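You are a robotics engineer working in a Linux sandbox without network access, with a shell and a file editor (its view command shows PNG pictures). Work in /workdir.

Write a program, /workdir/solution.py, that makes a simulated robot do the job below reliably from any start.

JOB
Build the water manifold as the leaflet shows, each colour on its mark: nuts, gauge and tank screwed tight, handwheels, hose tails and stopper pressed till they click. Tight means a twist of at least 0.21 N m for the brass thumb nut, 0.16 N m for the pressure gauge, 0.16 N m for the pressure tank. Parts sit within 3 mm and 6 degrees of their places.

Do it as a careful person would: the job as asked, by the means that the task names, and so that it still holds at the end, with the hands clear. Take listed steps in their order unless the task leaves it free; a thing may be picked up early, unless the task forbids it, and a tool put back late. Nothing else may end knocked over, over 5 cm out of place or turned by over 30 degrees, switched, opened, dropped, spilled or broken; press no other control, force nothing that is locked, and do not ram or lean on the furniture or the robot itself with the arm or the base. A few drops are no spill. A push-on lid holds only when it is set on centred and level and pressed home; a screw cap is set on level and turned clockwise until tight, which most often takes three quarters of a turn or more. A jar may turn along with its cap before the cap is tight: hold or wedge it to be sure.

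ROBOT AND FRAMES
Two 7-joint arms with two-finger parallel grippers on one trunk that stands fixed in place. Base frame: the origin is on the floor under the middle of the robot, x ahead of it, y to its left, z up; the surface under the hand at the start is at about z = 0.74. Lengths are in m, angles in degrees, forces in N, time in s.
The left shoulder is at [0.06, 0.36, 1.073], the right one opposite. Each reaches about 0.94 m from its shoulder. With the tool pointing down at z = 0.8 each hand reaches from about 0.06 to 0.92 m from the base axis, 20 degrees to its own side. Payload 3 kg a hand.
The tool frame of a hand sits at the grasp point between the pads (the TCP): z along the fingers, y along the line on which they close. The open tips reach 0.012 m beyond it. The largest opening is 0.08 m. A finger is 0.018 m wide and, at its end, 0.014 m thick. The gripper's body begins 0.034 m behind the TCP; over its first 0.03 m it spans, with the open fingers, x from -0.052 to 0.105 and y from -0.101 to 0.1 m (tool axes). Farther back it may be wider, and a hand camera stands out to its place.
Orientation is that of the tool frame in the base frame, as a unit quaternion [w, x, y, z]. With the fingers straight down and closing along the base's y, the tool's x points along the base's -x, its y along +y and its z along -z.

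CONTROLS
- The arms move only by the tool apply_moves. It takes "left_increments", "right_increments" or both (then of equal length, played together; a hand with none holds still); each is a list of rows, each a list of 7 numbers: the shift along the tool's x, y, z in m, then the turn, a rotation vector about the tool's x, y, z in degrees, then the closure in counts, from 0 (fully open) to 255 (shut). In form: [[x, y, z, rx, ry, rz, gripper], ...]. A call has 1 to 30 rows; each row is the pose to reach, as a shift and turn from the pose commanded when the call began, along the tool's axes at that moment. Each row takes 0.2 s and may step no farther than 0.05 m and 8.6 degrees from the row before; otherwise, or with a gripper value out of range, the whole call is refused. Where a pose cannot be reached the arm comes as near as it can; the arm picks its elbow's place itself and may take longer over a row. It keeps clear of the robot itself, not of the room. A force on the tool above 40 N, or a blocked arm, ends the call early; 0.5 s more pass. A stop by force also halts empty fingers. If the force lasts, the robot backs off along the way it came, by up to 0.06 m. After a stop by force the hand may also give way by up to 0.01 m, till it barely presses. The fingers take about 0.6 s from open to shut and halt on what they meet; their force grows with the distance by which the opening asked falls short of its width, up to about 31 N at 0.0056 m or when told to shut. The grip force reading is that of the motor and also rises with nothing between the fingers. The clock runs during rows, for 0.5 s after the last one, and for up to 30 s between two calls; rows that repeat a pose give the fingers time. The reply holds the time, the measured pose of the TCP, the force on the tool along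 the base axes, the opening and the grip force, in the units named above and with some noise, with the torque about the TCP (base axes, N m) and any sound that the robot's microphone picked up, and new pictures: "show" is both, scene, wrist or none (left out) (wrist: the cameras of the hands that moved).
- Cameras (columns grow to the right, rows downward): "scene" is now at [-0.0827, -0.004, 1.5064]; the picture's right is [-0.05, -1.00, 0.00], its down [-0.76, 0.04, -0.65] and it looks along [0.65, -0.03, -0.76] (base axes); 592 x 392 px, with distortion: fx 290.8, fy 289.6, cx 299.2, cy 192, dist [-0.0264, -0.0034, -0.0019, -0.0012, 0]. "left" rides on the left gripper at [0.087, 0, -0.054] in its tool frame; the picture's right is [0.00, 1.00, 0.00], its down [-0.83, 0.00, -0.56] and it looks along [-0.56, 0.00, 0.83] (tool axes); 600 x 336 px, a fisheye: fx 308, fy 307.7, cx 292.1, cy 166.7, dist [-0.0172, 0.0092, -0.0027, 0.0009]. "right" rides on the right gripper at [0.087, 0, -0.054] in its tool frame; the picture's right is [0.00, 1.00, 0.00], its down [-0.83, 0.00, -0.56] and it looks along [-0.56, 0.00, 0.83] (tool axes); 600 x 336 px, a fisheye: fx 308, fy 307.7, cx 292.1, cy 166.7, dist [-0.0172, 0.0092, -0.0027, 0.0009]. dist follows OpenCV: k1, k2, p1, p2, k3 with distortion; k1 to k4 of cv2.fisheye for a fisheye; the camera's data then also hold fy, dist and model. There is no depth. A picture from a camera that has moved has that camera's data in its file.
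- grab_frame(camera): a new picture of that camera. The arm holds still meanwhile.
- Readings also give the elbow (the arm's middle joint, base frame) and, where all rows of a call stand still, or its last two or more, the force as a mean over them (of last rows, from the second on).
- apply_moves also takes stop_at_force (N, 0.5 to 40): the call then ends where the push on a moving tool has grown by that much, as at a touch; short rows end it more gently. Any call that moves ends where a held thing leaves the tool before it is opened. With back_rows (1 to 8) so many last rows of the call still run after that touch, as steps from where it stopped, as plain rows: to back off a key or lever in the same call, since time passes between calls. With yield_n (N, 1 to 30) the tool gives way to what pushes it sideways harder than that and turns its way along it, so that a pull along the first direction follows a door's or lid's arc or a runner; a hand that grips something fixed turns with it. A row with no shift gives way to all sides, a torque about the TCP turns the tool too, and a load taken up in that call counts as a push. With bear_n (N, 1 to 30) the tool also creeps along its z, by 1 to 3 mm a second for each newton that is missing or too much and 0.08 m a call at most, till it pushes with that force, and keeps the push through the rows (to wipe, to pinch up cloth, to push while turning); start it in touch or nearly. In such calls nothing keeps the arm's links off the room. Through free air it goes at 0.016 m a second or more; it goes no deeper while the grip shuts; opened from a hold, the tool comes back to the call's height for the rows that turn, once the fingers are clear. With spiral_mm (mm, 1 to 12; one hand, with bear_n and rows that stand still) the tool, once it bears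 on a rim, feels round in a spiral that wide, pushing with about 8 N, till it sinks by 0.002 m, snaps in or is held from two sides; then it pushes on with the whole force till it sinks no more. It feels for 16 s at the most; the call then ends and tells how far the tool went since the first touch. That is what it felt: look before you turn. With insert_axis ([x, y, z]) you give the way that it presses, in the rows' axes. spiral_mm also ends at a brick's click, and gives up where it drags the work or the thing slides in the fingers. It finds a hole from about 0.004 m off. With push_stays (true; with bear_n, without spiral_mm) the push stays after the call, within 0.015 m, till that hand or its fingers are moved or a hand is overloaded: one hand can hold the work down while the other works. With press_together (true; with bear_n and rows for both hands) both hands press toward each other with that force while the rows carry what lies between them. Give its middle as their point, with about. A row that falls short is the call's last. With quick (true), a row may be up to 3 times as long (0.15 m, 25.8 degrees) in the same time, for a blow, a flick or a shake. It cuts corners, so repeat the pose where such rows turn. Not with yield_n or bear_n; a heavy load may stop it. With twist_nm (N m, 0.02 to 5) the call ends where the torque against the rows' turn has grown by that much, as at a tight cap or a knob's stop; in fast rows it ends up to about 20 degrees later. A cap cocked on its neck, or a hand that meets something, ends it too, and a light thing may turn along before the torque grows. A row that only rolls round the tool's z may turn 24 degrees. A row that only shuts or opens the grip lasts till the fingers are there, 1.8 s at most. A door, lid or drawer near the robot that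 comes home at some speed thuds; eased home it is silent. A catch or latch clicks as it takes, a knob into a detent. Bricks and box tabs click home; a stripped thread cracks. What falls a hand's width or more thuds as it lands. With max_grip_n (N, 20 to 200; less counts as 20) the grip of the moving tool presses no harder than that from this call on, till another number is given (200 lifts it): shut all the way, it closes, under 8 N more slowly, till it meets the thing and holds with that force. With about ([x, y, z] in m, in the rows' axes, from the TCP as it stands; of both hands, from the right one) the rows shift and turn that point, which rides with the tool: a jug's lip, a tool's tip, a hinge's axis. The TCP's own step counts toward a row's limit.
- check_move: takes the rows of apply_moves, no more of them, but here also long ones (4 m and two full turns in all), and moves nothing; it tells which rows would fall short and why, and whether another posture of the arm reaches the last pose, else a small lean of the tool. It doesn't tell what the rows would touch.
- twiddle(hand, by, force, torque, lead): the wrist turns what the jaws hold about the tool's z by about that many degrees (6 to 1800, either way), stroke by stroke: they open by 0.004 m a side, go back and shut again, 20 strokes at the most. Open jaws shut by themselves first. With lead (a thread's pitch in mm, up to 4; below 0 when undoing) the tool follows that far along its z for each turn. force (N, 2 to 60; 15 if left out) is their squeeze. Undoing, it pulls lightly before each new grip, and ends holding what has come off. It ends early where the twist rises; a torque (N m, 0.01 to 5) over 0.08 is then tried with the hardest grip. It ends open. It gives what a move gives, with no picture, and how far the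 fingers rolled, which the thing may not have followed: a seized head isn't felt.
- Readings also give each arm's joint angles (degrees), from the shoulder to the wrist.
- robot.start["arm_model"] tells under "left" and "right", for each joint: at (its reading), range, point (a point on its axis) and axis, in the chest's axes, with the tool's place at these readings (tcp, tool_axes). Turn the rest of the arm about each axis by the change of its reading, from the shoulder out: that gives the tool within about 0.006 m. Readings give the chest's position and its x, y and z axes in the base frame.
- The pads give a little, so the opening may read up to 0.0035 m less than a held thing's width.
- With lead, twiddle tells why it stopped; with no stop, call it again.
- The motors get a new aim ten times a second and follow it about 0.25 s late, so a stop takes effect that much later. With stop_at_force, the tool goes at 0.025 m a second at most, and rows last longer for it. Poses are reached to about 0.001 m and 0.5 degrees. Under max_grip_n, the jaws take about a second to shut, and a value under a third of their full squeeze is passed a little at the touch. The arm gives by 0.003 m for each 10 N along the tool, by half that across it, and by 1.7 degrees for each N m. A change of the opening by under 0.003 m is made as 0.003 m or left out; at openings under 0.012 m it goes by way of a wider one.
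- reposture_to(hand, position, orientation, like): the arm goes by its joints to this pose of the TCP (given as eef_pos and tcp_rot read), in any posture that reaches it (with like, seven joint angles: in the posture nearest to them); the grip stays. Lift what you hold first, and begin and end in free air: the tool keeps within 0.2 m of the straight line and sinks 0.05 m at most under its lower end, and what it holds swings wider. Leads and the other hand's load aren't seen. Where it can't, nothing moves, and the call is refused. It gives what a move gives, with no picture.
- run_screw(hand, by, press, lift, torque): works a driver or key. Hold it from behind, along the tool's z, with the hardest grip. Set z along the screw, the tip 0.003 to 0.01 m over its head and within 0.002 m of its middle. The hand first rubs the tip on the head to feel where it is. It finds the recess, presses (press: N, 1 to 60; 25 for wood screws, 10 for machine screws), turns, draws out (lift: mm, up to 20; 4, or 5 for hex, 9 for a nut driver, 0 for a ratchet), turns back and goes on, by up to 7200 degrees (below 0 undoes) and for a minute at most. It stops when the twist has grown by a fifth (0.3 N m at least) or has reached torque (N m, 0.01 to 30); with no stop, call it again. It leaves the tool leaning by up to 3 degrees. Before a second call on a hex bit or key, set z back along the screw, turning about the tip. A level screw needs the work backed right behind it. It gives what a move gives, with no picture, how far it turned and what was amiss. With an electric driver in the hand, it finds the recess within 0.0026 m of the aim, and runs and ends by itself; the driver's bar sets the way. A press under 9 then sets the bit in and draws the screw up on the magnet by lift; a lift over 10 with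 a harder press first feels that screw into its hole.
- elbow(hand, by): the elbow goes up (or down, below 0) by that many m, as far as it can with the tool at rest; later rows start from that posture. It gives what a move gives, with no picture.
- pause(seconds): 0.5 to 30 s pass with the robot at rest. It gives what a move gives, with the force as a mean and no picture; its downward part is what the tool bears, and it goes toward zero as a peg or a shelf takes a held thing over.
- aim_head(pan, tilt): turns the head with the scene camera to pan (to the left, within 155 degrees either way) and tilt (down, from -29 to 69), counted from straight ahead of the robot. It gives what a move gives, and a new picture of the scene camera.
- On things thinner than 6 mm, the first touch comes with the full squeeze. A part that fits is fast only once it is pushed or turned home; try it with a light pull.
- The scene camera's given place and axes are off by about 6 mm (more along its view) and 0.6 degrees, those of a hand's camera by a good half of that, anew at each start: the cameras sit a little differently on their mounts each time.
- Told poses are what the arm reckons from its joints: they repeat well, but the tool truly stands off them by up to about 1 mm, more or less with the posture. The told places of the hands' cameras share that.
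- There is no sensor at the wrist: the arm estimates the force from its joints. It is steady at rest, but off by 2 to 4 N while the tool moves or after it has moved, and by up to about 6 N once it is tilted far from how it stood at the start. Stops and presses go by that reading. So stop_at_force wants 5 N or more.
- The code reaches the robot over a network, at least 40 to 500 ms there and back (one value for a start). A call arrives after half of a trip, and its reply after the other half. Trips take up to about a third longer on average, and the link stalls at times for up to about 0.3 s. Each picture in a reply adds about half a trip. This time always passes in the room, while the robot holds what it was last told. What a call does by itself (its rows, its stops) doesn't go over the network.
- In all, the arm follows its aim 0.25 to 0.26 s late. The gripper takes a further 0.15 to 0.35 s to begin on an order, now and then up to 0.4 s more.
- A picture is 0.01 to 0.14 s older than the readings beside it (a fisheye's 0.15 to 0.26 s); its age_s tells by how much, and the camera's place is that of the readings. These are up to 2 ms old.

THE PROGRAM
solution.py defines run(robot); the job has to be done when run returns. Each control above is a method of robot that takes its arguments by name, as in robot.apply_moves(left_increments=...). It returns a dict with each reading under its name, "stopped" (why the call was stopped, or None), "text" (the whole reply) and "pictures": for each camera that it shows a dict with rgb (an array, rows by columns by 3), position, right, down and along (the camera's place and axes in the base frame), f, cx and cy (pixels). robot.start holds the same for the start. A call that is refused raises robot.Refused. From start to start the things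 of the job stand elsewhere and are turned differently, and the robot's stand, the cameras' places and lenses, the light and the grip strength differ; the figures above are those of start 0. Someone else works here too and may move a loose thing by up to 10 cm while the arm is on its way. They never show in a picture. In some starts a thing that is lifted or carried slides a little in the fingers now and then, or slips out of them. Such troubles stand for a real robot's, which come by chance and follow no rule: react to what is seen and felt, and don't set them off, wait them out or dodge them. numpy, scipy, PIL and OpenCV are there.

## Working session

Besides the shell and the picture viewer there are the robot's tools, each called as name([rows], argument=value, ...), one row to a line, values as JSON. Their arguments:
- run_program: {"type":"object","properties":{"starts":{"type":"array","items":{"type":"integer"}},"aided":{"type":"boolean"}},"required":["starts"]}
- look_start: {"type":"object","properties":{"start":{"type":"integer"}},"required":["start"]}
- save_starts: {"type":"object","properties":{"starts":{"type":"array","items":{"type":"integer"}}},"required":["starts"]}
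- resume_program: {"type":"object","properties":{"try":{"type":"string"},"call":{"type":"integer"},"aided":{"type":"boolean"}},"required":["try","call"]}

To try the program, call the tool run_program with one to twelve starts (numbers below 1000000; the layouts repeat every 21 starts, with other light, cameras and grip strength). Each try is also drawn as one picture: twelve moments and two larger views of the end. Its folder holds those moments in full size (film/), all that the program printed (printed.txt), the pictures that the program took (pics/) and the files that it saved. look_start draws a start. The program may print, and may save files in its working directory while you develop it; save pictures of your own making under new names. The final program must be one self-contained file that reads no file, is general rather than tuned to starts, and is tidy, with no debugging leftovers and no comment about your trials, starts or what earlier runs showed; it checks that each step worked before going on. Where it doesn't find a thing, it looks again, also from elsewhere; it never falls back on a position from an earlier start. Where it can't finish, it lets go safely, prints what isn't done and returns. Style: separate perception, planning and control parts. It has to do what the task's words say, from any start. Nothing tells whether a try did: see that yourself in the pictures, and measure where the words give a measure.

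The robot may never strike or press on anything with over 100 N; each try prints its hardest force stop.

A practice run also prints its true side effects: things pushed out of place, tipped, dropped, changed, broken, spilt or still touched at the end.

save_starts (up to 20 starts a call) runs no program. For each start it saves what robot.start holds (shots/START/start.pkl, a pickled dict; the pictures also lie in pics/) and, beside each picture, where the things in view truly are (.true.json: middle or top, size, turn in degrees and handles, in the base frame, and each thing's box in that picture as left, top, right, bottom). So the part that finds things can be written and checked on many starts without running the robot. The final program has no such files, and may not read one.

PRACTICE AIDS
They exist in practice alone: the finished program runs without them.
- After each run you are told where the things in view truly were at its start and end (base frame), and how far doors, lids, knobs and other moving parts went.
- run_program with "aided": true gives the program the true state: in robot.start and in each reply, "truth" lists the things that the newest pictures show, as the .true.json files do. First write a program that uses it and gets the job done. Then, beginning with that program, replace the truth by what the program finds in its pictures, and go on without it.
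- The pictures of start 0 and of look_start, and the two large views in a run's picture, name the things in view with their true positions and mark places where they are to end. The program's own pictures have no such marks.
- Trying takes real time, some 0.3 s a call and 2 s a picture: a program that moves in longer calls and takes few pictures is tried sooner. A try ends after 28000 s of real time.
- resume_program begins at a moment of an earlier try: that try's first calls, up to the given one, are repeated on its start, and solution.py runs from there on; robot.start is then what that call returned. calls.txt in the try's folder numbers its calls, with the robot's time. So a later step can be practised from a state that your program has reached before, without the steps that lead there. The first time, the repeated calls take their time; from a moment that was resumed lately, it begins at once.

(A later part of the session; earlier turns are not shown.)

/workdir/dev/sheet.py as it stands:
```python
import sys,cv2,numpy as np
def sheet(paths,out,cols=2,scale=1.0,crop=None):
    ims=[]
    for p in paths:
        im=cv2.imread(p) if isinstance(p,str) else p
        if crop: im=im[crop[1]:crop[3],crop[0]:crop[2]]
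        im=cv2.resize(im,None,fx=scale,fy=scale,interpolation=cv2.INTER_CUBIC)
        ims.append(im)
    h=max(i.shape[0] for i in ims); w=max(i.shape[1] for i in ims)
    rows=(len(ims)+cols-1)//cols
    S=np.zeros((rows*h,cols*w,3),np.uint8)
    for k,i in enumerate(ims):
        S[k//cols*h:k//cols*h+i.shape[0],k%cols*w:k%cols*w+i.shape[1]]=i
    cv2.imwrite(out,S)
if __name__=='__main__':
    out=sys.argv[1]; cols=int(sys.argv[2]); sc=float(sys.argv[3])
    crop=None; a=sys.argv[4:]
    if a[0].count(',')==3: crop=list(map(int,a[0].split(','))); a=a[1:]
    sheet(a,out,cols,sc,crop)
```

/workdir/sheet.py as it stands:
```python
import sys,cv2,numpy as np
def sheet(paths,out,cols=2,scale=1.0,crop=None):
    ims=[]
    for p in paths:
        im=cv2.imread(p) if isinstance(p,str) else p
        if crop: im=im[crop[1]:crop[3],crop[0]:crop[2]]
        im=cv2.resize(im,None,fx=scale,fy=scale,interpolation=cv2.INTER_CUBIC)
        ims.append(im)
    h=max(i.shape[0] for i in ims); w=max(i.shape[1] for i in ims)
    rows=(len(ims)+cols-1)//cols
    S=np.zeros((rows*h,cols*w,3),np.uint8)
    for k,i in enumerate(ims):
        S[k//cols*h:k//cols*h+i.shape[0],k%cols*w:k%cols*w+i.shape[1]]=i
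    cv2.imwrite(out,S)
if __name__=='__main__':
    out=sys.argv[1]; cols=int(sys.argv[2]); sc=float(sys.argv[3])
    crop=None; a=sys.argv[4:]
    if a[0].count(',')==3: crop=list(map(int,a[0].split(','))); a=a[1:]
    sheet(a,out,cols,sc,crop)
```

View /workdir/runs/016_start9/film.png

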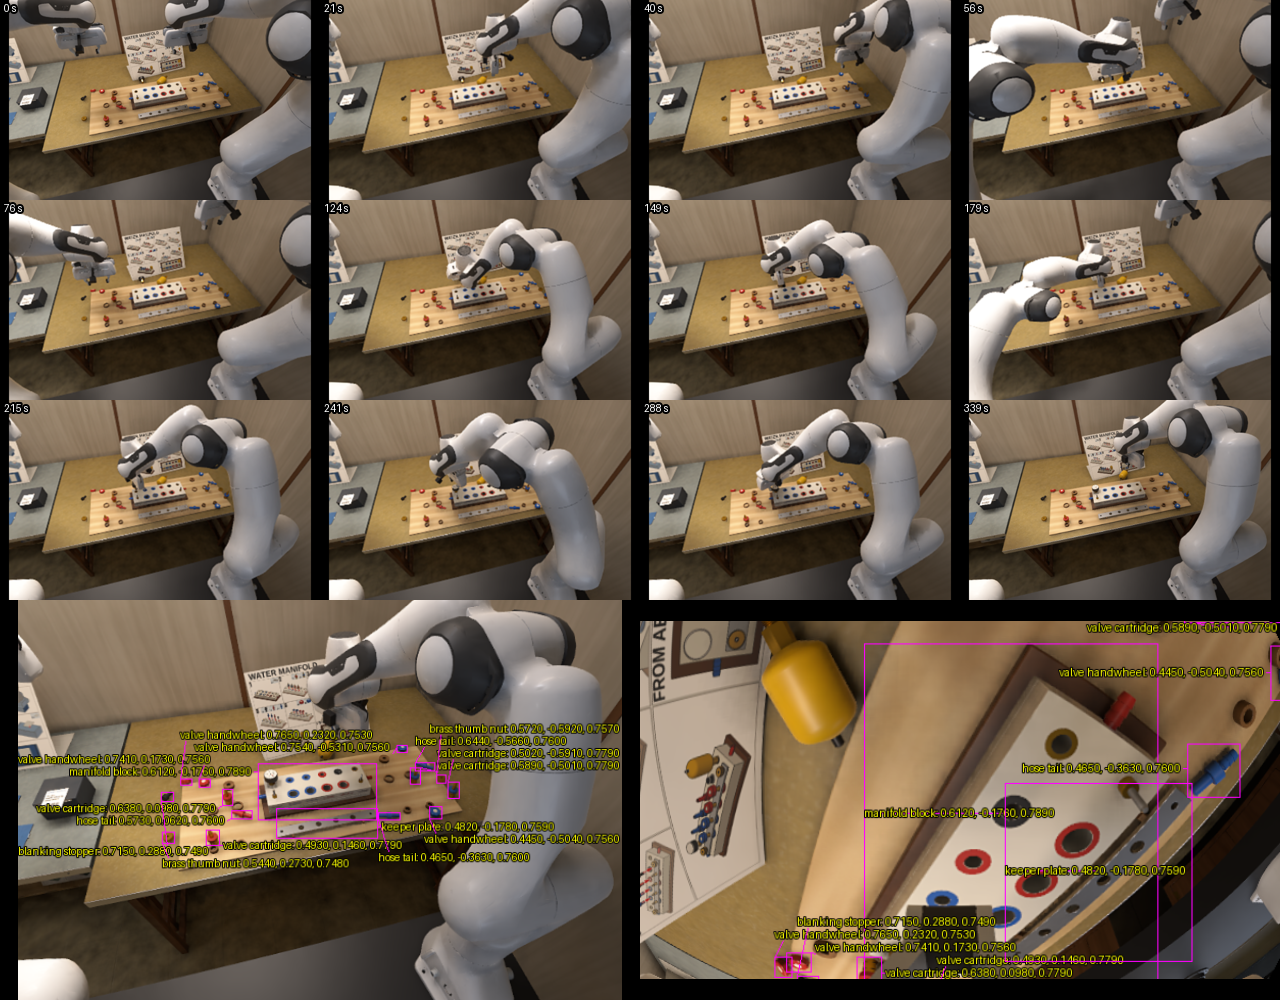

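```bash
cd /workdir; for s in 2 8 11 14; do echo == $s; grep -v "scene:\|survey\| board \|leaflet\| plate \| block 0" runs/016_start$s/log.txt | uniq | cut -c1-200; done
```

```text
== 2
  46    76 fingers left [-1.59  1.89 -0.75]
  46    76 fingers right [-0.38  1.68  0.05]
  46    76 ===== pressure gauge at -134 mm along the block real 177
  46    76 aim L pressure gauge t0 y143 (0.688 -0.002 0.796) spin 0 tilt 0 open 57 cost 3
  48   109 confirm pressure gauge ag 0.64 share 0.83 shift [-0.37  0.    0.  ]
  48   109 pick L pressure gauge t0 y9 (0.687 -0.002 0.796) spin -0 tilt 0 open 57 cost 3
  53   119 aim L  (0.524 -0.160 0.843) spin -14 tilt 0 open 55 cost 6
  55   123 load pressure gauge firm 0.29 slid 0.29 ag 0.93 n 91 was [-0.09  0.   47.19] [ 0.  0. -1.] is [ 0.88  0.19 47.2 ] [-0.01 -0.   -1.  ]
  55   123 block ag 1.00 n 220 [-0.82  0.26 -0.19] 0.0
  59   130 touch excess 0.0
  61   132 height 4.4 entered -2.5 off [ 0.46 -0.18]
  62   135 height -7.3 entered -2.5 off [0.04 0.31]
  64   144 pull True rise 0.1 sank 0.3
  66   147 aim L  (0.524 -0.160 0.839) spin -160 tilt 0 open 51 cost 6
  68   150 block ag 0.99 n 182 [-0.01 -0.49 -0.35] -0.5
  68   150 slot pressure gauge at -134 mm along the block ag 0.71 n 122 share 0.91 [ 0.09  0.03 -0.42]
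  83   196    > apply_moves {'twist_nm': 0.35, 'max_grip_n': 20} stopped in row 8 (left hand): the torque grew by the amount asked; the commanded pose is now the measured one []
  86   213    > twiddle {'by': 180, 'force': 25, 'torque': 0.22, 'lead': 1.5714285714285712} the twist at the wrist rose to the torque asked for ['fingers rolled: 2.0', 'strokes: 2']
  87   215 block ag 0.85 n 170 [-1.08  0.18  0.68] 0.05
  87   215 slot pressure gauge at -134 mm along the block ag 0.38 n 63 share 0.67 [-0.02  0.04 -3.09]
  87   215 ===== pressure tank at +134 mm along the block real 516
  87   215 aim R pressure tank t92 y165 (0.672 -0.180 0.774) spin 165 tilt 0 open 66 cost 26
  91   231 confirm pressure tank ag 0.52 share 0.86 shift [ 2.65  3.18 -0.02]
  91   231 pick R pressure tank t92 y164 (0.675 -0.177 0.774) spin 164 tilt 0 open 66 cost 24
  96   247 aim R  (0.469 0.000 0.950) spin 90 tilt 46 open 60 cost 0
 100   257 load pressure tank firm 0.63 slid 0.64 ag 0.51 n 99 was [55.18  0.   -1.91] [-1.    0.    0.03] is [53.09 -2.12  0.35] [-1.    0.01  0.04]
 104   268 aim L  (0.514 0.108 0.881) spin 33 tilt 0 open 64 cost 0
 108   276 load pressure tank firm 0.55 slid 0.59 ag 0.58 n 42 was [-0.82 -0.   84.47] [-0.  0. -1.] is [-0.84 -2.3  85.04] [ 0.01  0.01 -1.  ]
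 108   276 block ag 1.00 n 243 [ 0.5   0.47 -0.54] 0.04
 111   282 touch excess 0.6
 113   285 height 4.1 entered -2.5 off [-0.23 -0.33]
 114   287 height -7.5 entered -2.5 off [0.17 0.33]
 116   295 pull False rise 0.1 sank 0.7
 118   299 aim L  (0.515 0.109 0.877) spin -130 tilt 0 open 60 cost 1
 120   301 block ag 0.99 n 229 [0.34 0.48 1.08] 0.06
 120   301 slot pressure tank at +134 mm along the block ag 0.73 n 107 share 0.74 [ 0.19 -0.2  -0.79]
 134   344    > apply_moves {'twist_nm': 0.35, 'max_grip_n': 20} stopped in row 6 (left hand): the torque grew by the amount asked; the commanded pose is now the measured one []
 138   363    > twiddle {'by': 180, 'force': 25, 'torque': 0.22, 'lead': 1.5714285714285712} the twist at the wrist rose to the torque asked for ['fingers rolled: 1.0', 'strokes: 2']
 139   365 block ag 0.96 n 107 [-0.49 -0.01 -0.98] -0.08
 139   365 slot pressure tank at +134 mm along the block ag 0.72 n 108 share 0.73 [ 0.19 -0.05 -4.04]
== 8
  46    66 fingers left [ 1.3  -0.72 -0.54]
  46    66 fingers right [-0.82 -0.25  0.54]
  46    66 ===== pressure gauge at -134 mm along the block real 182
  46    66 aim L pressure gauge t0 y-35 (0.577 0.258 0.796) spin 30 tilt 0 open 57 cost 2
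  48    99 confirm pressure gauge ag 0.61 share 0.86 shift [-0.22 -0.19  0.  ]
  48    99 SETBACK the red handwheel has moved
  53   107 block ag 1.00 n 71 [ 0.45  0.43 -0.14] 0.04
  53   107 aim L pressure gauge t0 y28 (0.577 0.258 0.796) spin -0 tilt 0 open 57 cost 2
  55   110 confirm pressure gauge ag 0.63 share 0.81 shift [-0.13  0.1  -0.  ]
  55   110 pick L pressure gauge t0 y17 (0.577 0.258 0.796) spin -0 tilt 0 open 57 cost 2
  60   119 aim L  (0.486 0.125 0.843) spin -14 tilt 0 open 55 cost 1
  62   122 load pressure gauge firm 0.44 slid 0.45 ag 0.68 n 66 was [-0.04  0.   46.91] [-0. -0. -1.] is [ 0.03 -0.16 46.26] [-0.01 -0.   -1.  ]
  62   122 block ag 0.95 n 232 [-0.42 -0.08  0.08] -0.03
  65   126 touch excess 1.0
  67   129 height 4.3 entered -2.5 off [-0.13 -0.03]
  68   131 height -7.3 entered -2.5 off [-0.3   0.33]
  70   139 pull True rise -0.1 sank 0.6
  72   142 aim L  (0.486 0.125 0.840) spin -160 tilt 0 open 51 cost 1
  77   150 block ag 0.91 n 222 [ 0.1  -0.44  0.07] 0.15
  77   150 slot pressure gauge at -134 mm along the block ag 0.43 n 71 share 0.56 [ 0.07 -0.19  0.36]
  91   191    > apply_moves {'twist_nm': 0.35, 'max_grip_n': 20} stopped in row 8 (left hand): the torque grew by the amount asked; the commanded pose is now the measured one []
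  94   208    > twiddle {'by': 180, 'force': 25, 'torque': 0.22, 'lead': 1.5714285714285712} the twist at the wrist rose to the torque asked for ['fingers rolled: 1.0', 'strokes: 2']
  95   210 block ag 0.87 n 58 [-1.67  0.55  0.02] 0.11
  95   210 slot pressure gauge at -134 mm along the block ag 0.68 n 116 share 0.92 [-0.04 -0.05 -3.1 ]
  95   210 ===== pressure tank at +134 mm along the block real 535
  95   210 aim R pressure tank t90 y-70 (0.636 -0.144 0.787) spin 20 tilt 0 open 80 cost 63
  99   226 confirm pressure tank ag 0.69 share 0.96 shift [ 0.17  0.08 -0.01]
  99   226 pick R pressure tank t93 y-68 (0.633 -0.132 0.774) spin 109 tilt 22 open 55 cost 51
 104   247 aim R  (0.420 0.000 0.950) spin -90 tilt 55 open 60 cost 1
 108   258 load pressure tank firm 0.47 slid 0.45 ag 0.84 n 201 was [-53.85   0.    -9.97] [0.94 0.   0.34] is [-56.75   1.22  -8.22] [ 0.95 -0.    0.32]
 113   268 aim L  (0.486 -0.143 0.881) spin -58 tilt 0 open 64 cost 6
 117   277 load pressure tank firm 0.48 slid 0.44 ag 0.72 n 63 was [ 0.04  0.   85.14] [ 0.  0. -1.] is [ 0.44 -1.33 84.74] [-0.    0.01 -1.  ]
 117   277 block ag 1.00 n 76 [1.65 0.06 0.23] 0.06
 118   279 load pressure tank firm 0.45 slid 0.45 ag 0.78 n 67 was [ 0.44 -1.33 84.74] [-0.    0.01 -1.  ] is [ 0.32 -1.75 84.81] [-0.    0.01 -1.  ]
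 118   279 block ag 1.00 n 75 [ 0.06 -0.1  -0.  ] 0.03
 121   284 touch excess -2.7
 123   286 height 4.1 entered -2.5 off [-0.74  0.13]
 124   289 height -7.6 entered -2.5 off [-1.31  1.1 ]
 126   297 pull False rise 0.1 sank 1.5
 128   300 aim L  (0.488 -0.143 0.878) spin 130 tilt 0 open 60 cost 5
 130   302 block ag 0.98 n 122 [-0.85 -1.08  0.03] -0.04
 130   302 slot pressure tank at +134 mm along the block ag 0.84 n 125 share 0.77 [-0.2  -0.07 -0.5 ]
 145   345    > apply_moves {'twist_nm': 0.35, 'max_grip_n': 20} stopped in row 8 (left hand): the torque grew by the amount asked; the commanded pose is now the measured one []
 148   362    > twiddle {'by': 180, 'force': 25, 'torque': 0.22, 'lead': 1.5714285714285712} the twist at the wrist rose to the torque asked for ['fingers rolled: 1.0', 'strokes: 2']
 149   364 block ag 0.99 n 165 [-0.51  0.18  0.88] -0.17
 149   364 slot pressure tank at +134 mm along the block ag 0.74 n 110 share 0.76 [-0.42  0.16 -4.22]
== 11
  47    63 fingers left [ 0.94  0.22 -0.36]
  47    63 fingers right [ 0.51 -0.24  1.12]
  47    63 ===== pressure gauge at -134 mm along the block real 159
  47    63 aim L pressure gauge t0 y122 (0.618 0.072 0.796) spin 0 tilt 0 open 57 cost 2
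  49    92 confirm pressure gauge ag 0.70 share 0.87 shift [-0.16 -0.09  0.  ]
  49    92 pick L pressure gauge t0 y-1 (0.618 0.072 0.796) spin -0 tilt 0 open 57 cost 1
  55   101 aim L  (0.535 0.025 0.844) spin -16 tilt 0 open 55 cost 0
  57   104 load pressure gauge firm 0.49 slid 0.49 ag 0.62 n 60 was [-0.15  0.   46.67] [-0. -0. -1.] is [ 0.39 -0.4  46.14] [-0.02 -0.   -1.  ]
  57   104 block ag 0.95 n 232 [ 0.1  -0.04  0.06] -0.07
  60   108 touch excess -0.2
  62   110 height 4.1 entered -2.5 off [ 0.3  -0.24]
  63   112 height -7.3 entered -2.5 off [-0.71  0.27]
  65   121 pull True rise -0.0 sank 0.4
  67   124 aim L  (0.536 0.025 0.840) spin -170 tilt 0 open 51 cost 1
  69   126 block ag 0.91 n 229 [-0.76  0.67  0.38] 0.2
  69   126 slot pressure gauge at -134 mm along the block ag 0.45 n 73 share 0.58 [-0.02 -0.    0.34]
  82   164    > apply_moves {'twist_nm': 0.35, 'max_grip_n': 20} stopped in row 9 (left hand): the torque grew by the amount asked; the commanded pose is now the measured one []
  86   182    > twiddle {'by': 180, 'force': 25, 'torque': 0.22, 'lead': 1.5714285714285712} the twist at the wrist rose to the torque asked for ['fingers rolled: 2.0', 'strokes: 2']
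  87   183 block ag 0.91 n 58 [-0.73  0.21 -0.79] 0.25
  87   183 slot pressure gauge at -134 mm along the block ag 0.69 n 114 share 0.96 [-0.06 -0.01 -2.84]
  87   183 ===== pressure tank at +134 mm along the block real 485
  87   183 aim R pressure tank t91 y-164 (0.632 -0.148 0.773) spin -164 tilt 0 open 66 cost 25
  91   199 confirm pressure tank ag 0.83 share 0.77 shift [-0.07  0.18 -0.01]
  91   199 pick R pressure tank t91 y-164 (0.632 -0.147 0.774) spin -164 tilt 0 open 66 cost 22
  97   212    > apply_moves {} stopped in row 4 (right hand): the held thing left the tool; the commanded pose is now the measured one []
  97   212 SETBACK the pressure tank slipped out of the hand
 102   220 block ag 0.97 n 302 [-0.04  0.52  0.09] 0.14
 102   220 aim R pressure tank t92 y-164 (0.640 -0.146 0.775) spin -164 tilt 2 open 66 cost 24
 104   230 confirm pressure tank ag 0.81 share 0.81 shift [ 0.1  -0.06  0.  ]
 104   230 pick R pressure tank t91 y-164 (0.640 -0.146 0.775) spin -164 tilt 1 open 66 cost 23
 110   243 aim R  (0.420 0.000 0.950) spin 90 tilt 45 open 60 cost 0
 115   252 load pressure tank firm 0.60 slid 0.77 ag 0.55 n 113 was [54.77 -0.    1.92] [-1. -0. -0.] is [57.38  0.64 -0.82] [-1.   -0.    0.04]
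 120   262 aim L  (0.536 -0.242 0.881) spin -1 tilt 0 open 64 cost 8
 124   270 load pressure tank firm 0.57 slid 0.70 ag 0.52 n 46 was [ 0.08 -0.   84.47] [-0. -0. -1.] is [ 2.85 -0.07 85.33] [-0.02  0.   -1.  ]
 124   270 block ag 1.00 n 269 [-0.55 -0.62  0.  ] 0.05
 127   275 touch excess -0.7
 130   278 height 3.9 entered -2.5 off [0.31 0.54]
 131   280 height -7.4 entered -2.5 off [-0.28 -0.19]
 133   290 pull False rise -0.0 sank 0.5
 135   292 aim L  (0.535 -0.242 0.878) spin -160 tilt 0 open 60 cost 8
 137   294 block ag 1.00 n 274 [-0.18  0.09 -0.28] -0.24
 137   294 slot pressure tank at +134 mm along the block ag 0.62 n 93 share 0.69 [ 0.04 -0.15 -0.12]
 150   337    > apply_moves {'twist_nm': 0.35, 'max_grip_n': 20} stopped in row 7 (left hand): the torque grew by the amount asked; the commanded pose is now the measured one []
 153   353    > twiddle {'by': 180, 'force': 25, 'torque': 0.22, 'lead': 1.5714285714285712} the twist at the wrist rose to the torque asked for ['fingers rolled: 1.0', 'strokes: 2']
 154   355 block ag 0.98 n 221 [-0.88 -0.11  0.35] -0.3
 154   355 slot pressure tank at +134 mm along the block ag 0.69 n 103 share 0.77 [-0.07  0.16 -4.16]
== 14
  46    74 fingers left [ 1.73  0.98 -0.85]
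  46    74 fingers right [ 0.29 -0.19  0.41]
  46    74 ===== pressure gauge at -134 mm along the block real 187
  46    74 aim L pressure gauge t0 y-28 (0.630 0.304 0.787) spin 30 tilt 0 open 57 cost 3
  48   106 confirm pressure gauge ag 0.67 share 0.80 shift [-0.09 -0.16  0.  ]
  48   106 pick L pressure gauge t0 y36 (0.630 0.304 0.787) spin 30 tilt 0 open 57 cost 3
  54   117 aim L  (0.485 0.125 0.844) spin 16 tilt 0 open 55 cost 1
  56   120 load pressure gauge firm 0.33 slid 0.31 ag 0.78 n 69 was [-0.24  0.   47.32] [ 0. -0. -1.] is [ 0.61  0.   46.77] [-0.01  0.   -1.  ]
  56   120 block ag 1.00 n 166 [ 0.05  0.41 -0.38] -0.05
  60   126 touch excess 1.4
  63   130 height 4.3 entered -2.5 off [-0.28  0.46]
  64   133 height -7.4 entered -2.5 off [ 0.06 -0.12]
  66   140 pull True rise 0.0 sank 0.8
  68   144 aim L  (0.485 0.126 0.840) spin -140 tilt 0 open 51 cost 1
  73   150 block ag 0.87 n 163 [ 0.59 -0.15  0.19] 0.15
  73   150 slot pressure gauge at -134 mm along the block ag 0.36 n 61 share 0.54 [ 0.   -0.02  0.44]
  89   195    > apply_moves {'twist_nm': 0.35, 'max_grip_n': 20} stopped in row 7 (left hand): the torque grew by the amount asked; the commanded pose is now the measured one []
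  93   213    > twiddle {'by': 180, 'force': 25, 'torque': 0.22, 'lead': 1.5714285714285712} the twist at the wrist rose to the torque asked for ['fingers rolled: 1.0', 'strokes: 2']
  94   215 block ag 0.88 n 58 [-2.27  0.37  0.19] 0.22
  94   215 slot pressure gauge at -134 mm along the block ag 0.72 n 121 share 0.95 [-0.05 -0.05 -2.92]
  94   215 ===== pressure tank at +134 mm along the block real 538
  94   215 aim L pressure tank t91 y-125 (0.576 -0.030 0.774) spin -125 tilt 0 open 66 cost 25
  96   229 confirm pressure tank ag 0.93 share 0.94 shift [ 0.18  0.31 -0.05]
  96   229 pick L pressure tank t92 y-125 (0.576 -0.029 0.774) spin -125 tilt 0 open 66 cost 23
 101   246 aim L  (0.420 0.000 0.950) spin -90 tilt 46 open 60 cost 0
 108   258 load pressure tank firm 0.64 slid 0.64 ag 0.52 n 105 was [54.96  0.   -2.36] [-1.   -0.    0.03] is [54.63 -3.1  -0.14] [-1.    0.    0.03]
 113   269 aim R  (0.485 -0.143 0.881) spin 97 tilt 0 open 64 cost 2
 117   279 load pressure tank firm 0.67 slid 0.64 ag 0.40 n 29 was [-0.82 -0.   84.9 ] [ 0.  0. -1.] is [-0.91  0.7  84.86] [ 0.  0. -1.]
 117   279 block ag 1.00 n 42 [-0.08 -0.02 -0.12] 0.3
 121   286 touch excess -0.6
 124   289 height 3.6 entered -2.5 off [0.29 0.95]
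 125   292 height -1.5 entered -2.5 off [-0.02  0.62]
 127   299 pull False rise 5.0 sank 1.5
 129   302 load pressure tank firm 0.40 slid 0.39 ag 0.76 n 55 was [-0.33  0.69 84.32] [ 0.  0. -1.] is [-1.06 -1.12 84.43] [ 0.    0.01 -1.  ]
 129   302 block ag 1.00 n 78 [ 0.28 -0.32  0.44] -0.08
 132   308 touch excess -0.9
 135   312 height 3.6 entered -2.5 off [ 0.27 -0.83]
 136   314 height -2.0 entered -2.5 off [-0.03  0.28]
 137   318    > apply_moves {'twist_nm': 0.35}  ['right hand out of reach, approached as far as the arm can: row 11 (row 11: joint 7 at its end (1 is at the shoulder); short by 0.001 m and 9.0 degrees
 138   321 pull False rise 5.3 sank 1.3
 140   324 load pressure tank firm 0.64 slid 0.49 ag 0.45 n 32 was [-0.15 -1.12 83.59] [ 0.    0.01 -1.  ] is [-1.31 -0.04 83.34] [ 0.02  0.   -1.  ]
 140   324 block ag 1.00 n 209 [ 0.19 -0.93 -0.9 ] -0.18
 143   329 touch excess 1.5
 145   332 height 3.6 entered -2.5 off [-0.31 -0.43]
 146   334 height -7.5 entered -2.5 off [-0.3   0.29]
 147   335    > apply_moves {'twist_nm': 0.35}  ['right hand out of reach, approached as far as the arm can: row 2 (row 2: joint 7 at its end (1 is at the shoulder); short by 0.0 m and 8.0 degrees)']
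 148   337 pull False rise 2.9 sank 0.1
 150   341 aim R  (0.486 -0.143 0.877) spin -70 tilt 0 open 60 cost 1
 154   346 block ag 1.00 n 59 [0.23 0.34 0.5 ] 0.06
 154   346 slot pressure tank at +134 mm along the block ag 0.69 n 102 share 0.81 [ 0.15 -0.09  0.51]
 170   410    > twiddle {'by': 180, 'force': 25, 'torque': 0.22, 'lead': 1.5714285714285712} the twist at the wrist rose to the torque asked for ['fingers rolled: 41.0', 'strokes: 2']
 171   412 block ag 0.97 n 206 [-0.03 -0.52 -0.39] -0.01
 171   412 slot pressure tank at +134 mm along the block ag 0.72 n 106 share 0.83 [-0.03  0.06 -3.88]
```

```bash
cd /workdir; tail -n 8 runs/016_start9/calls.log | cut -c1-330; echo; awk '$1>=91 && $1<=96' runs/016_start12/calls.log | cut -c1-330; echo;  awk '$1>=130 && $1<=167' runs/016_start12/calls.log | cut -c1-210
```

```text
116 311.5 751 r twiddle 0 {'by': 180, 'force': 25, 'torque': 0.22, 'lead': 1.5714285714285712} [0.6424, -0.0418, 0.84] spin -145.9 tilt 0.4 gap 0.0622 F [-0.9, 0.2, 1.2] T [0.05, -0.06, -0.19] q [5.6, 40.5, 25.7, 99.9, -22.9, 44.9, -171.8] elb [0.3169, -0.2989, 1.2651] the twist at the wrist rose to the torque asked for ['finger
117 313.4 755 r apply_moves 4 {} [0.6422, -0.0422, 0.8905] spin -145.9 tilt 0.4 gap 0.0622 F [0.5, -0.1, -0.6] T [-0.07, 0.08, -0.46] q [3.8, 35.6, 28.1, 100.1, -20.5, 49.5, -173.1] elb [0.2999, -0.305, 1.2879]  []
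119 320.8 769 r apply_moves 10 {} [0.7333, -0.233, 0.8435] spin 131.8 tilt 0.3 gap 0.0662 F [-0.3, 1.3, -0.4] T [-0.2, -0.15, -0.22] q [3.1, 40.2, 8.7, 95.0, -7.8, 45.1, -116.5] elb [0.325, -0.3331, 1.262]  []
121 326.4 778 r apply_moves 3 {} [0.7357, -0.2357, 0.8205] spin 132.4 tilt 0.3 gap 0.0662 F [-1.1, 0.6, -0.2] T [0.01, -0.03, -0.01] q [2.9, 43.0, 8.6, 94.1, -8.4, 43.3, -117.0] elb [0.3341, -0.3341, 1.249]  []
122 329.4 781 r apply_moves 10 {'stop_at_force': 9} [0.7355, -0.2351, 0.7746] spin 132.4 tilt 0.3 gap 0.0662 F [-0.3, 0.8, -0.4] T [0.03, -0.02, -0.01] q [3.2, 48.4, 8.3, 91.9, -9.1, 40.5, -116.7] elb [0.349, -0.3319, 1.2221]  []
123 331.9 788 r apply_moves 2 {'max_grip_n': 200} [0.735, -0.2352, 0.7749] spin 132.4 tilt 0.3 gap 0.0487 F [-1.1, 0.5, -0.7] T [0.07, 0.03, -0.03] q [3.2, 48.3, 8.3, 92.2, -9.2, 40.4, -116.6] elb [0.349, -0.3319, 1.2221]  []
124 334.0 793 r apply_moves 4 {} [0.7352, -0.2351, 0.8045] spin 132.4 tilt 0.3 gap 0.0487 F [-1.3, 0.0, -1.7] T [-0.08, -0.25, -0.48] q [2.7, 44.9, 8.9, 93.3, -8.9, 42.6, -116.7] elb [0.34, -0.3339, 1.239]  []
126 339.0 805 r apply_moves 15 {} [0.6974, -0.2671, 0.9181] spin 117.7 tilt 0.3 gap 0.0 F [-0.7, -0.1, 0.0] T [-0.01, -0.09, 0.01] q [0.7, 26.9, 8.3, 104.9, -4.7, 48.8, -106.4] elb [0.2749, -0.346, 1.318] stopped in row 4 (right hand): the held thing left the tool; the commanded pose is now the measured one []

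92 212.3 516 r apply_moves 3 {} [0.7109, -0.1661, 0.8317] spin 18.4 tilt 0.3 gap 0.08 F [-1.4, 0.2, 1.0] T [0.13, -0.21, 0.06] q [14.5, 40.3, 2.3, 96.3, -1.8, 43.4, -0.8] elb [0.3179, -0.2902, 1.2611]  []
93 214.8 520 r apply_moves 9 {'stop_at_force': 9} [0.7104, -0.1659, 0.7874] spin 18.3 tilt 0.3 gap 0.08 F [-1.2, -1.0, 2.4] T [0.2, -0.25, 0.04] q [14.6, 45.1, 2.2, 95.3, -2.1, 39.6, -0.6] elb [0.3322, -0.286, 1.2381]  []
94 216.3 524 r apply_moves 2 {'max_grip_n': 200} [0.7148, -0.1663, 0.8014] spin 18.1 tilt 1.1 gap 0.0 F [-1.6, -1.6, 2.9] T [0.11, -0.16, -0.03] q [15.0, 43.8, 1.7, 95.5, -2.5, 39.7, 0.1] elb [0.3282, -0.286, 1.2438] stopped in row 1 (right hand): the force on the tool passed its limit at 40 N (the readings are from after the st
95 218.4 527 r apply_moves 2 {} [0.7146, -0.166, 0.8015] spin 18.1 tilt 0.9 gap 0.0796 F [-1.2, -0.4, -1.2] T [0.12, -0.14, -0.01] q [15.0, 43.8, 1.8, 95.4, -2.4, 39.9, 0.0] elb [0.3282, -0.286, 1.2438]  []
96 219.9 529 r apply_moves 4 {} [0.7135, -0.1662, 0.8484] spin 18.1 tilt 0.8 gap 0.0796 F [-0.6, 0.7, -1.2] T [-0.03, -0.15, -0.09] q [14.8, 38.5, 2.0, 96.7, -2.3, 43.9, -0.1] elb [0.3122, -0.29, 1.269]  []

130 302.3 706 l apply_moves 3 {} [0.5317, -0.1455, 0.8933] spin 10.9 tilt 3.5 gap 0.0475 F [1.8, 0.9, 1.7] T [-0.35, 0.32, -0.1] q [35.6, 35.8, 13.5, 95.8, -13.1, 46.8, 66.1] elb [0.252, 0.1991, 1.282]  []
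131 303.7 709 l apply_moves 2 {} [0.5301, -0.1456, 0.889] spin 11.0 tilt 3.3 gap 0.0475 F [1.5, 1.3, 1.4] T [-0.29, 0.16, 0.02] q [36.0, 36.1, 13.2, 95.8, -13.4, 47.0, 66.5] elb [0.2523, 0.197, 1.2811]  []
132 304.8 711 l apply_moves 2 {} [0.5308, -0.1567, 0.8903] spin 10.9 tilt 3.8 gap 0.0475 F [0.2, 0.9, 1.0] T [-0.29, -0.06, -0.29] q [37.1, 37.3, 13.0, 93.5, -13.9, 47.7, 67.4] elb [0.2529, 0.191, 1.275]  []
133 307.6 718 l apply_moves 9 {'stop_at_force': 7} [0.5303, -0.157, 0.8826] spin 10.9 tilt 3.8 gap 0.0475 F [1.1, 0.9, 1.3] T [-0.11, 0.22, -0.01] q [37.0, 37.9, 13.0, 93.9, -13.8, 46.4, 67.3] elb [0.2551, 0.19
134 308.7 721 l apply_moves 2 {} [0.5328, -0.1558, 0.8868] spin 10.9 tilt 3.3 gap 0.0475 F [0.1, 0.4, 0.1] T [-0.21, -0.12, -0.07] q [36.8, 37.9, 13.0, 93.1, -13.5, 47.8, 66.9] elb [0.2551, 0.191, 1.2731]  []
135 309.8 723 l apply_moves 2 {} [0.5335, -0.1452, 0.8862] spin 10.9 tilt 3.5 gap 0.0475 F [1.7, -1.0, 1.3] T [-0.01, 0.1, -0.06] q [36.0, 36.6, 13.0, 95.5, -13.4, 46.4, 66.3] elb [0.2538, 0.1959, 1.279]  []
136 311.7 728 l apply_moves 6 {'stop_at_force': 7} [0.5334, -0.1461, 0.8823] spin 10.9 tilt 3.5 gap 0.0475 F [1.1, -0.4, 0.1] T [-0.02, -0.14, -0.08] q [36.1, 37.0, 12.9, 95.3, -13.4, 46.2, 66.3] elb [0.255, 0.
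137 313.5 734 l apply_moves 5 {'stop_at_force': 13} [0.5331, -0.1463, 0.8822] spin 10.8 tilt 3.8 gap 0.0475 F [1.9, 0.6, 1.0] T [-0.09, 0.25, -0.11] q [36.3, 36.9, 12.7, 95.6, -13.7, 45.8, 66.6] elb [0.254, 0.1
138 314.9 740 l apply_moves 3 {} [0.5331, -0.1463, 0.8822] spin 10.8 tilt 3.8 gap 0.0475 F [2.0, 0.4, 1.0] T [-0.12, 0.25, -0.11] q [36.3, 36.9, 12.7, 95.6, -13.7, 45.8, 66.6] elb [0.254, 0.195, 1.2771]  []
139 329.7 797 l apply_moves 2 {'bear_n': 12, 'spiral_mm': 4} [0.5303, -0.1435, 0.8738] spin 11.0 tilt 3.0 gap 0.0475 F [1.0, -0.1, 0.3] T [-0.28, 0.01, -0.14] q [36.5, 37.4, 12.4, 95.9, -13.2, 45.8, 66.3] elb [
140 331.1 803 l apply_moves 5 {'stop_at_force': 0.5} [0.5303, -0.1435, 0.8738] spin 11.0 tilt 3.0 gap 0.0475 F [0.5, 0.6, 0.2] T [-0.25, 0.02, -0.16] q [36.6, 37.4, 12.4, 95.9, -13.2, 45.8, 66.3] elb [0.255, 0.
141 338.9 837 l apply_moves 23 {'twist_nm': 0.35} [0.5362, -0.1419, 0.8734] spin -158.9 tilt 2.9 gap 0.0475 F [4.8, 0.3, 3.0] T [-0.28, -0.12, -0.12] q [11.3, 49.5, 44.3, 89.1, -35.8, 58.7, -93.6] elb [0.322, 0
142 340.9 845 l apply_moves 6 {'stop_at_force': 6} [0.5345, -0.1423, 0.8735] spin -158.9 tilt 2.9 gap 0.0475 F [1.3, -0.7, 2.1] T [-0.19, 0.08, -0.08] q [11.3, 49.4, 44.3, 89.4, -35.7, 58.6, -93.5] elb [0.3219,
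143 341.9 849 l apply_moves 1 {} [0.5345, -0.1424, 0.8735] spin -158.9 tilt 2.9 gap 0.0475 F [-1.6, 0.7, 2.3] T [-0.16, 0.07, -0.05] q [11.4, 49.5, 44.3, 89.3, -35.7, 58.6, -93.5] elb [0.3219, 0.2491, 1.2338]  
144 343.8 854 l apply_moves 4 {} [0.5378, -0.1413, 0.9089] spin -158.8 tilt 2.9 gap 0.0645 F [0.7, 0.4, -0.4] T [-0.1, 0.24, -0.34] q [10.4, 46.7, 45.9, 88.5, -33.7, 61.8, -94.6] elb [0.3142, 0.253, 1.2479]  []
146 346.2 860 l apply_moves 7 {} [0.5388, -0.1483, 0.9286] spin -140.4 tilt 0.5 gap 0.0604 F [1.3, 0.7, -0.3] T [-0.2, 0.28, 0.15] q [13.3, 43.1, 42.6, 89.1, -31.9, 60.2, -76.2] elb [0.2999, 0.2458, 1.2621]  []
147 349.1 864 l apply_moves 10 {} [0.5393, -0.1478, 0.9286] spin 39.6 tilt 0.4 gap 0.0604 F [-0.1, -0.2, 0.3] T [0.0, -0.11, -0.07] q [36.9, 35.0, 11.8, 90.5, -8.3, 55.0, 91.0] elb [0.2471, 0.198, 1.2861]  []
148 350.1 867 l apply_moves 1 {} [0.5312, -0.1462, 0.9139] spin 39.0 tilt 0.4 gap 0.0604 F [1.3, 0.3, 0.5] T [0.0, -0.02, -0.18] q [37.1, 35.0, 11.8, 92.8, -8.6, 52.6, 91.0] elb [0.2468, 0.1971, 1.286]  []
149 352.2 870 l apply_moves 7 {'stop_at_force': 9} [0.5322, -0.1454, 0.8831] spin 39.3 tilt 0.2 gap 0.0604 F [0.2, 1.4, 3.1] T [-0.25, -0.12, -0.05] q [37.4, 38.0, 11.3, 92.5, -8.9, 50.6, 91.4] elb [0.255, 0.19
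150 353.3 872 l apply_moves 2 {} [0.5324, -0.1454, 0.8841] spin 39.8 tilt 0.2 gap 0.0604 F [0.5, 1.4, 3.0] T [-0.33, 0.11, -0.1] q [37.5, 37.8, 11.2, 92.6, -8.8, 50.7, 91.9] elb [0.255, 0.1901, 1.2729]  []
151 360.1 898 l apply_moves 15 {'twist_nm': 0.35, 'max_grip_n': 20} [0.532, -0.1435, 0.8831] spin 115.0 tilt 0.4 gap 0.0469 F [-3.5, 4.3, 2.5] T [0.13, -0.17, -0.05] q [3.9, 54.9, 56.4, 90.2, -50.1, 63.1, -171.
152 364.4 905 l apply_moves 14 {} [0.5325, -0.1451, 0.8839] spin 30.3 tilt 0.4 gap 0.06 F [-0.3, 1.3, 1.3] T [-0.44, -0.12, -0.09] q [36.8, 37.7, 12.0, 93.1, -9.5, 49.9, 82.7] elb [0.2562, 0.192, 1.274]  []
153 365.5 906 l apply_moves 2 {} [0.5323, -0.1456, 0.8829] spin 29.8 tilt 0.3 gap 0.06 F [0.7, 1.2, 1.8] T [-0.25, -0.27, -0.09] q [37.0, 38.0, 11.9, 92.6, -9.9, 50.4, 82.5] elb [0.2559, 0.1911, 1.2718]  []
154 369.8 922 l apply_moves 14 {'twist_nm': 0.35, 'max_grip_n': 20} [0.5322, -0.1439, 0.882] spin 114.5 tilt 0.5 gap 0.0474 F [-1.5, 3.6, 2.7] T [0.04, -0.35, 0.0] q [4.2, 55.1, 56.3, 89.9, -50.3, 63.4, -172.2]
155 374.1 931 l apply_moves 14 {} [0.5331, -0.1458, 0.8824] spin 29.9 tilt 0.2 gap 0.0604 F [0.4, 0.0, 1.0] T [-0.16, -0.01, -0.08] q [37.1, 38.1, 11.8, 92.5, -9.6, 50.5, 82.4] elb [0.2559, 0.1909, 1.272]  []
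156 375.2 933 l apply_moves 2 {} [0.5315, -0.1458, 0.8816] spin 29.2 tilt 0.3 gap 0.0604 F [1.6, 0.5, 1.4] T [-0.02, 0.05, -0.08] q [37.0, 38.1, 11.9, 92.7, -9.8, 50.3, 82.0] elb [0.2559, 0.1909, 1.272]  []
157 376.4 935 l apply_moves 2 {} [0.5325, -0.1454, 0.8812] spin 30.3 tilt 0.2 gap 0.0604 F [1.0, -0.7, 0.8] T [-0.05, -0.18, -0.21] q [36.9, 38.0, 11.9, 92.9, -9.4, 49.8, 82.6] elb [0.2559, 0.1909, 1.272]  []
158 382.9 965 l apply_moves 14 {'twist_nm': 0.35, 'max_grip_n': 20} [0.5321, -0.1437, 0.8806] spin 114.7 tilt 0.2 gap 0.0473 F [0.0, 5.3, 1.3] T [0.0, -0.23, -0.07] q [4.0, 54.8, 55.9, 90.4, -49.9, 62.3, -172.0
159 387.0 974 l apply_moves 14 {} [0.5321, -0.1447, 0.8811] spin 29.9 tilt 0.5 gap 0.0601 F [0.1, 0.4, 0.7] T [-0.06, -0.05, 0.0] q [37.0, 37.8, 11.6, 93.3, -9.1, 49.4, 82.1] elb [0.2561, 0.1919, 1.2728]  []
160 388.1 977 l apply_moves 2 {} [0.5323, -0.1462, 0.8807] spin 29.4 tilt 0.2 gap 0.0601 F [0.2, 1.7, 0.9] T [-0.2, 0.03, -0.08] q [37.3, 38.2, 11.5, 92.7, -9.5, 50.0, 82.0] elb [0.2561, 0.1901, 1.2712]  []
161 389.2 979 l apply_moves 2 {} [0.5321, -0.1456, 0.8801] spin 29.9 tilt 0.3 gap 0.0601 F [1.4, -0.1, 1.3] T [-0.1, 0.09, -0.19] q [37.4, 38.1, 11.4, 92.8, -9.4, 49.9, 82.4] elb [0.2561, 0.1901, 1.272]  []
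162 393.3 996 l apply_moves 11 {'twist_nm': 0.35, 'max_grip_n': 20} [0.5316, -0.1444, 0.8796] spin -38.6 tilt 0.3 gap 0.0471 F [2.7, 1.1, 0.9] T [-0.25, 0.21, -0.23] q [27.6, 40.1, 23.1, 92.5, -18.7, 51.6, 19.0
163 395.6 1004 l apply_moves 6 {} [0.5326, -0.1436, 0.8799] spin 46.0 tilt 0.1 gap 0.06 F [1.9, 0.6, 0.6] T [-0.26, 0.16, -0.04] q [40.8, 37.7, 7.2, 93.1, -5.8, 49.8, 96.2] elb [0.2489, 0.184, 1.2729]  []
164 396.7 1005 l apply_moves 2 {} [0.531, -0.1458, 0.8785] spin 45.4 tilt 0.1 gap 0.06 F [0.9, 1.1, -0.1] T [-0.15, 0.08, -0.2] q [40.9, 37.9, 7.3, 92.9, -5.9, 49.7, 95.9] elb [0.2491, 0.183, 1.272]  []
165 397.8 1007 l apply_moves 2 {} [0.5325, -0.1461, 0.8797] spin 45.9 tilt 0.1 gap 0.06 F [0.1, 0.2, 0.7] T [-0.3, 0.02, -0.09] q [40.9, 38.0, 7.2, 92.5, -5.8, 50.0, 96.3] elb [0.2491, 0.183, 1.272]  []
166 411.7 1047 l twiddle 0 {'by': 180, 'force': 25, 'torque': 0.22, 'lead': 1.5714285714285712} [0.5315, -0.1447, 0.8797] spin 44.2 tilt 0.1 gap 0.0709 F [1.4, 0.1, 1.5] T [-0.16, 0.15, -0.09] q [40.7, 37.7, 7.
167 413.2 1052 l apply_moves 4 {} [0.5315, -0.1447, 0.9299] spin 44.2 tilt 0.0 gap 0.0709 F [2.2, -0.1, 0.5] T [-0.13, 0.27, -0.01] q [40.5, 33.4, 7.7, 92.2, -5.1, 54.8, 94.1] elb [0.2369, 0.1938, 1.2919]  []
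```

```bash
cd /workdir; cat dev/rv.py; cat dev/show_load.py; sed -n 1,80p dev/lib.py; grep -h "twiddle\|twist_nm" runs/014_start*/log.txt | cut -c1-220
```

```text
exec(open('/workdir/dev/lib.py').read())
exec(open('/workdir/dev/debug.py').read().replace("def say(*a):","def _say(*a):").replace("def keep(","def _keep("))
def records(run):
    R=[]
    with open(glob.glob(f'/workdir/runs/{run}*/views.pkl')[0] if '_' not in run else f'/workdir/runs/{run}/views.pkl','rb') as f:
        while True:
            try: R.append(loads(f))
            except EOFError: break
    return R
def held(r): return [Body(l.kind,r['tools'][s]@l.pose) for s,l in r.get('loads',{}).items() if l]
def full(r,view=None,scale=1,extra=()):
    v=view or r['view']; S=r['scene']
    im=draw(v,[Body(MARKS,S.block)]+[S.installed(s) for s in S.filled]+S.loose+held(r)+list(extra),215/v.white.mean(),scale)
    cv2.putText(im,'%d %s'%(r['call'],r['where']),(5,15),0,0.5,(255,255,255),1); return im
if __name__=='__main__':
    R=records(sys.argv[1]); want=[int(a) for a in sys.argv[2:]]
    if not want: print([(r['call'],r['where']) for r in R])
    else: sheet([full(r,v) for r in R if r['call'] in want for v in r.get('views',[r.get('view')])],'/workdir/v/a.png',2 if len(want)<5 else 3)
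exec(open('/workdir/dev/rv.py').read().split("if __name__")[0])
def pane(r,size=(110,110),scale=3):
    v=r['view']; b=held(r)[0]; c=v.project(b.centre).astype(int)
    x0=int(np.clip(c[0]-size[0]//2,0,600-size[0])); y0=int(np.clip(c[1]-size[1]//2,0,336-size[1]))
    raw=np.clip(v.rgb*(215/v.white.mean()),0,255).astype(np.uint8)
    a=cv2.resize(raw[y0:y0+size[1],x0:x0+size[0]],None,fx=scale,fy=scale,interpolation=cv2.INTER_CUBIC)
    o=draw(v,[b],215/v.white.mean(),scale)[y0*scale:(y0+size[1])*scale,x0*scale:(x0+size[0])*scale]
    cv2.putText(a,'%d'%r['call'],(5,15),0,0.5,(255,255,255),1)
    return np.hstack([a,o])
if __name__=='__main__':
    ims=[]
    for arg in sys.argv[1:]:
        run,cs=arg.split(':'); R=records(run)
        ims+=[pane(r) for r in R if r['call'] in map(int,cs.split(',')) and 'view' in r and held(r)]
    sheet(ims,'/workdir/v/a.png',2)
import glob,pickle,time,sys,os
VERBOSE=[False]
def say(*a):
    if VERBOSE[0]: print(*a)
def keep(*a,**k): pass
for f in sorted(glob.glob('/workdir/dev/src/*.py')): exec(compile(open(f).read(),f,'exec'))
sys.path.insert(0,'/workdir')
from sheet import sheet
STARTS=(0,1,3,4,5,6,7,9,10,13,15,16)
def told(r,s): return Pose(r[s+'_eef_pos'],Rotation.from_quat(r[s+'_tcp_rot'],scalar_first=True).as_matrix())
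def mkview(r,s): return View(r['pictures'][s],s,np.radians(r[s+'_joint angles']),told(r,s),r[s+'_finger_gap'])
def dataset(st,run='006'):
    L=pickle.load(open(f'/workdir/runs/{run}_start{st}/log.pkl','rb'))
    return L,[mkview(r,s) for r in L[1:] for s in r.get('pictures',{})]
def draw(view,bodies,gain=1.0,scale=1,colour=(0,255,0)):
    im=cv2.resize(np.clip(view.rgb[:,:,::-1]*float(gain),0,255).astype(np.uint8),None,fx=scale,fy=scale,interpolation=cv2.INTER_CUBIC)
    for b in bodies:
        if view.pose.local(b.centre)[2]<0.02: continue
        for u,v in (view.project(outline(b,view.pose.p,spacing=0.0015)[0])+0.5)*scale-0.5:
            if 0<=u<im.shape[1]-1 and 0<=v<im.shape[0]-1: im[int(round(v)),int(round(u))]=colour
    return im
COL=np.array([[0,0,255],[255,0,0],[0,255,255],[0,0,0],[255,255,255],[0,0,0],[80,130,190],[40,110,60],[0,0,0]],float)
def classes(odds):
    p=(odds+1)/2; p[...,GREY]=0; p[...,HOLE]=0; p[...,WOOD]*=1-p[...,BLACK]; p[...,BENCH]*=1-p[...,BLACK]
    return np.clip(p@COL*(np.abs(odds).sum(-1,keepdims=True)>0)+128*(np.abs(odds).sum(-1,keepdims=True)==0),0,255).astype(np.uint8)
def calset(st):
    L,V=dataset(st); P,x=pickle.load(open(f'/workdir/dev/cal{st}.pkl','rb'))
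    for v,(p,R) in zip(V,P): v.tool=Pose(p,R)@v.told.inverse()@v.told_tool; v.pose=Pose(p,R)
    B=flat_pose(x[12:15],np.degrees(x[15])); pts=B.apply([[x*MM,0.003,0] for x in range(-140,141,10)])
    for side in SIDES:
        W=np.median(np.vstack([sample(v.rgb,v.project(pts[None]))[0][v.shows(pts)] for v in V if v.side==side and v.steepness(B.p)<50]),0)
        for v in V:
            if v.side==side: v.white=W
    return L,V,B
np.set_printoptions(precision=2,suppress=True,linewidth=200)
def chains(S):
    chest=Pose(S['chest position'],np.transpose(S['chest axes'])); return {k:Chain(S['arm_model'][k],chest) for k in SIDES}
def calset(st,run='006'):
    L,V=dataset(st,run); C={k:Calibration(c) for k,c in chains(L[0]).items()}
    f=f'/workdir/dev/cache_{run}_{st}.pkl'
    if not os.path.exists(f):
        pose=find_block([V[0],V[9]]); B=calibrate(C,[v for v in V if norm(v.pose.p-pose.p)<0.36],pose).body.pose
        pickle.dump(({k:(c.errors,c.white) for k,c in C.items()},B.p,B.R),open(f,'wb'))
    d,p,R=pickle.load(open(f,'rb'))
    for k in SIDES: C[k].errors,C[k].white=d[k]
    for v in V: v.calibrate(C[v.side])
    return L,V,Pose(p,R),C
TN={'cartridge':'cartridge','tail':'tail','handwheel':'handwheel','stopper':'stopper','nut':'nut','plate':'plate'}
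def versus(b,T):
    k=b.kind.name.split()[-1]; c=[t for t in T if k in t['name']]
    if not c: return 'c=%s tilt %.0f yaw %.0f'%(b.centre,b.tilt,heading(b.pose.z))
    t=min(c,key=lambda t:norm(b.centre-t['centre']))
    return 'd=%s tilt %.0f/%d yaw %.0f/%d'%(((b.centre-t['centre'])*1000).round(1),b.tilt,t['tilt'],heading(b.pose.z),t['yaw'])
def crop(view,bodies,centre,half=45,scale=4,gain=None):
    u,v=view.project(centre); g=gain or 210/view.white.mean()
    im=draw(view,bodies,g,scale); P=np.zeros((im.shape[0]+4*half*scale,im.shape[1]+4*half*scale,3),np.uint8); P[2*half*scale:-2*half*scale,2*half*scale:-2*half*scale]=im
    u,v=int((np.clip(u,0,599)+half)*scale),int((np.clip(v,0,335)+half)*scale); return P[v:v+2*half*scale,u:u+2*half*scale].copy()
def ccrop(view,centre,half=45,scale=4):
    u,v=view.project(centre); im=cv2.copyMakeBorder(classes(view.odds),2*half,2*half,2*half,2*half,0); u,v=int(np.clip(u,0,599)+half),int(np.clip(v,0,335)+half)
    return cv2.resize(im[v:v+2*half,u:u+2*half],None,fx=scale,fy=scale,interpolation=cv2.INTER_NEAREST)
def scene_of(st):
    L,V,B,C=calset(st); board=find_board(V,B); lf=find_leaflet(V,board)
    return L,V,Scene(B,board,lf,[])
def load_scene(st):
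    K={k.name:k for k in ROUND_PARTS+[PLATE]}; D=pickle.load(open(f'/workdir/dev/scene{st}.pkl','rb'))
    P={n:Pose(p,R) for n,p,R in D[-3:]}; S=Scene(P['block'],P['board'],P['leaflet'],[]); S.loose=[Body(K[n],Pose(p,R)) for n,p,R in D[:-3]]
    return S
def zoom(view,body,size=300,radius=None,lines=True,roll=True):
    """undistorted, axis-up enlargement with outline"""
    radius=radius or body.kind.radius*1.25; lens=Lens(view.pose.p,body.centre)
    if roll and norm(np.cross(lens.pose.z,body.pose.z))>0.2: lens.pose=Pose(lens.eye,axes_from(lens.pose.z,-body.pose.z))
    sp=np.linspace(-radius,radius,size); g=lens.pose.apply(np.stack([*np.meshgrid(sp,sp),np.full((size,size),lens.distance)],-1))
    im=cv2.remap(view.rgb,view.project(g).astype(np.float32),None,cv2.INTER_CUBIC)[:,:,::-1].astype(float); im=np.clip(255*(im/max(np.percentile(im,99),60))**0.8,0,255).astype(np.uint8).copy()
    if lines:
        for u,v in ((lens.project(outline(body,view.pose.p,spacing=0.0015)[0])+radius)/(2*radius)*(size-1)).round().astype(int):
            if 0<=u<size-1 and 0<=v<size-1: im[v:v+2,u:u+2]=(0,255,0)
    return im
 218   454    > twiddle {'by': 180, 'force': 25, 'torque': 0.27, 'lead': 1.0499999999999998} the twist at the wrist rose to the torque asked for ['fingers rolled: 64.0', 'strokes: 3']
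 264   573    > twiddle {'by': 180, 'force': 25, 'torque': 0.27, 'lead': 1.0499999999999998} the twist at the wrist rose to the torque asked for ['fingers rolled: 64.0', 'strokes: 3']
 190   412    > twiddle {'by': 180, 'force': 25, 'torque': 0.27, 'lead': 1.0499999999999998} the twist at the wrist rose to the torque asked for ['fingers rolled: 145.0', 'strokes: 5']
 236   542    > twiddle {'by': 180, 'force': 25, 'torque': 0.27, 'lead': 1.0499999999999998} the twist at the wrist rose to the torque asked for ['fingers rolled: 111.0', 'strokes: 3']
 188   422    > twiddle {'by': 180, 'force': 25, 'torque': 0.27, 'lead': 1.0499999999999998}  ['fingers rolled: 180.0', 'strokes: 2']
 189   435    > twiddle {'by': 180, 'force': 25, 'torque': 0.27, 'lead': 1.0499999999999998} the twist at the wrist rose to the torque asked for ['fingers rolled: 2.0', 'strokes: 2']
 234   587    > twiddle {'by': 180, 'force': 25, 'torque': 0.27, 'lead': 1.0499999999999998}  ['fingers rolled: 180.0', 'strokes: 5']
 235   607    > twiddle {'by': 180, 'force': 25, 'torque': 0.27, 'lead': 1.0499999999999998}  ['fingers rolled: 180.0', 'strokes: 3']
 236   630    > twiddle {'by': 180, 'force': 25, 'torque': 0.27, 'lead': 1.0499999999999998} the twist at the wrist rose to the torque asked for ['fingers rolled: 39.0', 'strokes: 2']
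```

```bash
cd /workdir; export OMP_NUM_THREADS=1; python3 dev/show_load.py 016_start12:121,129 016_start2:100,108 016_start14:108,117 016_start8:117 016_start11:124
```

```text
(no output)
```

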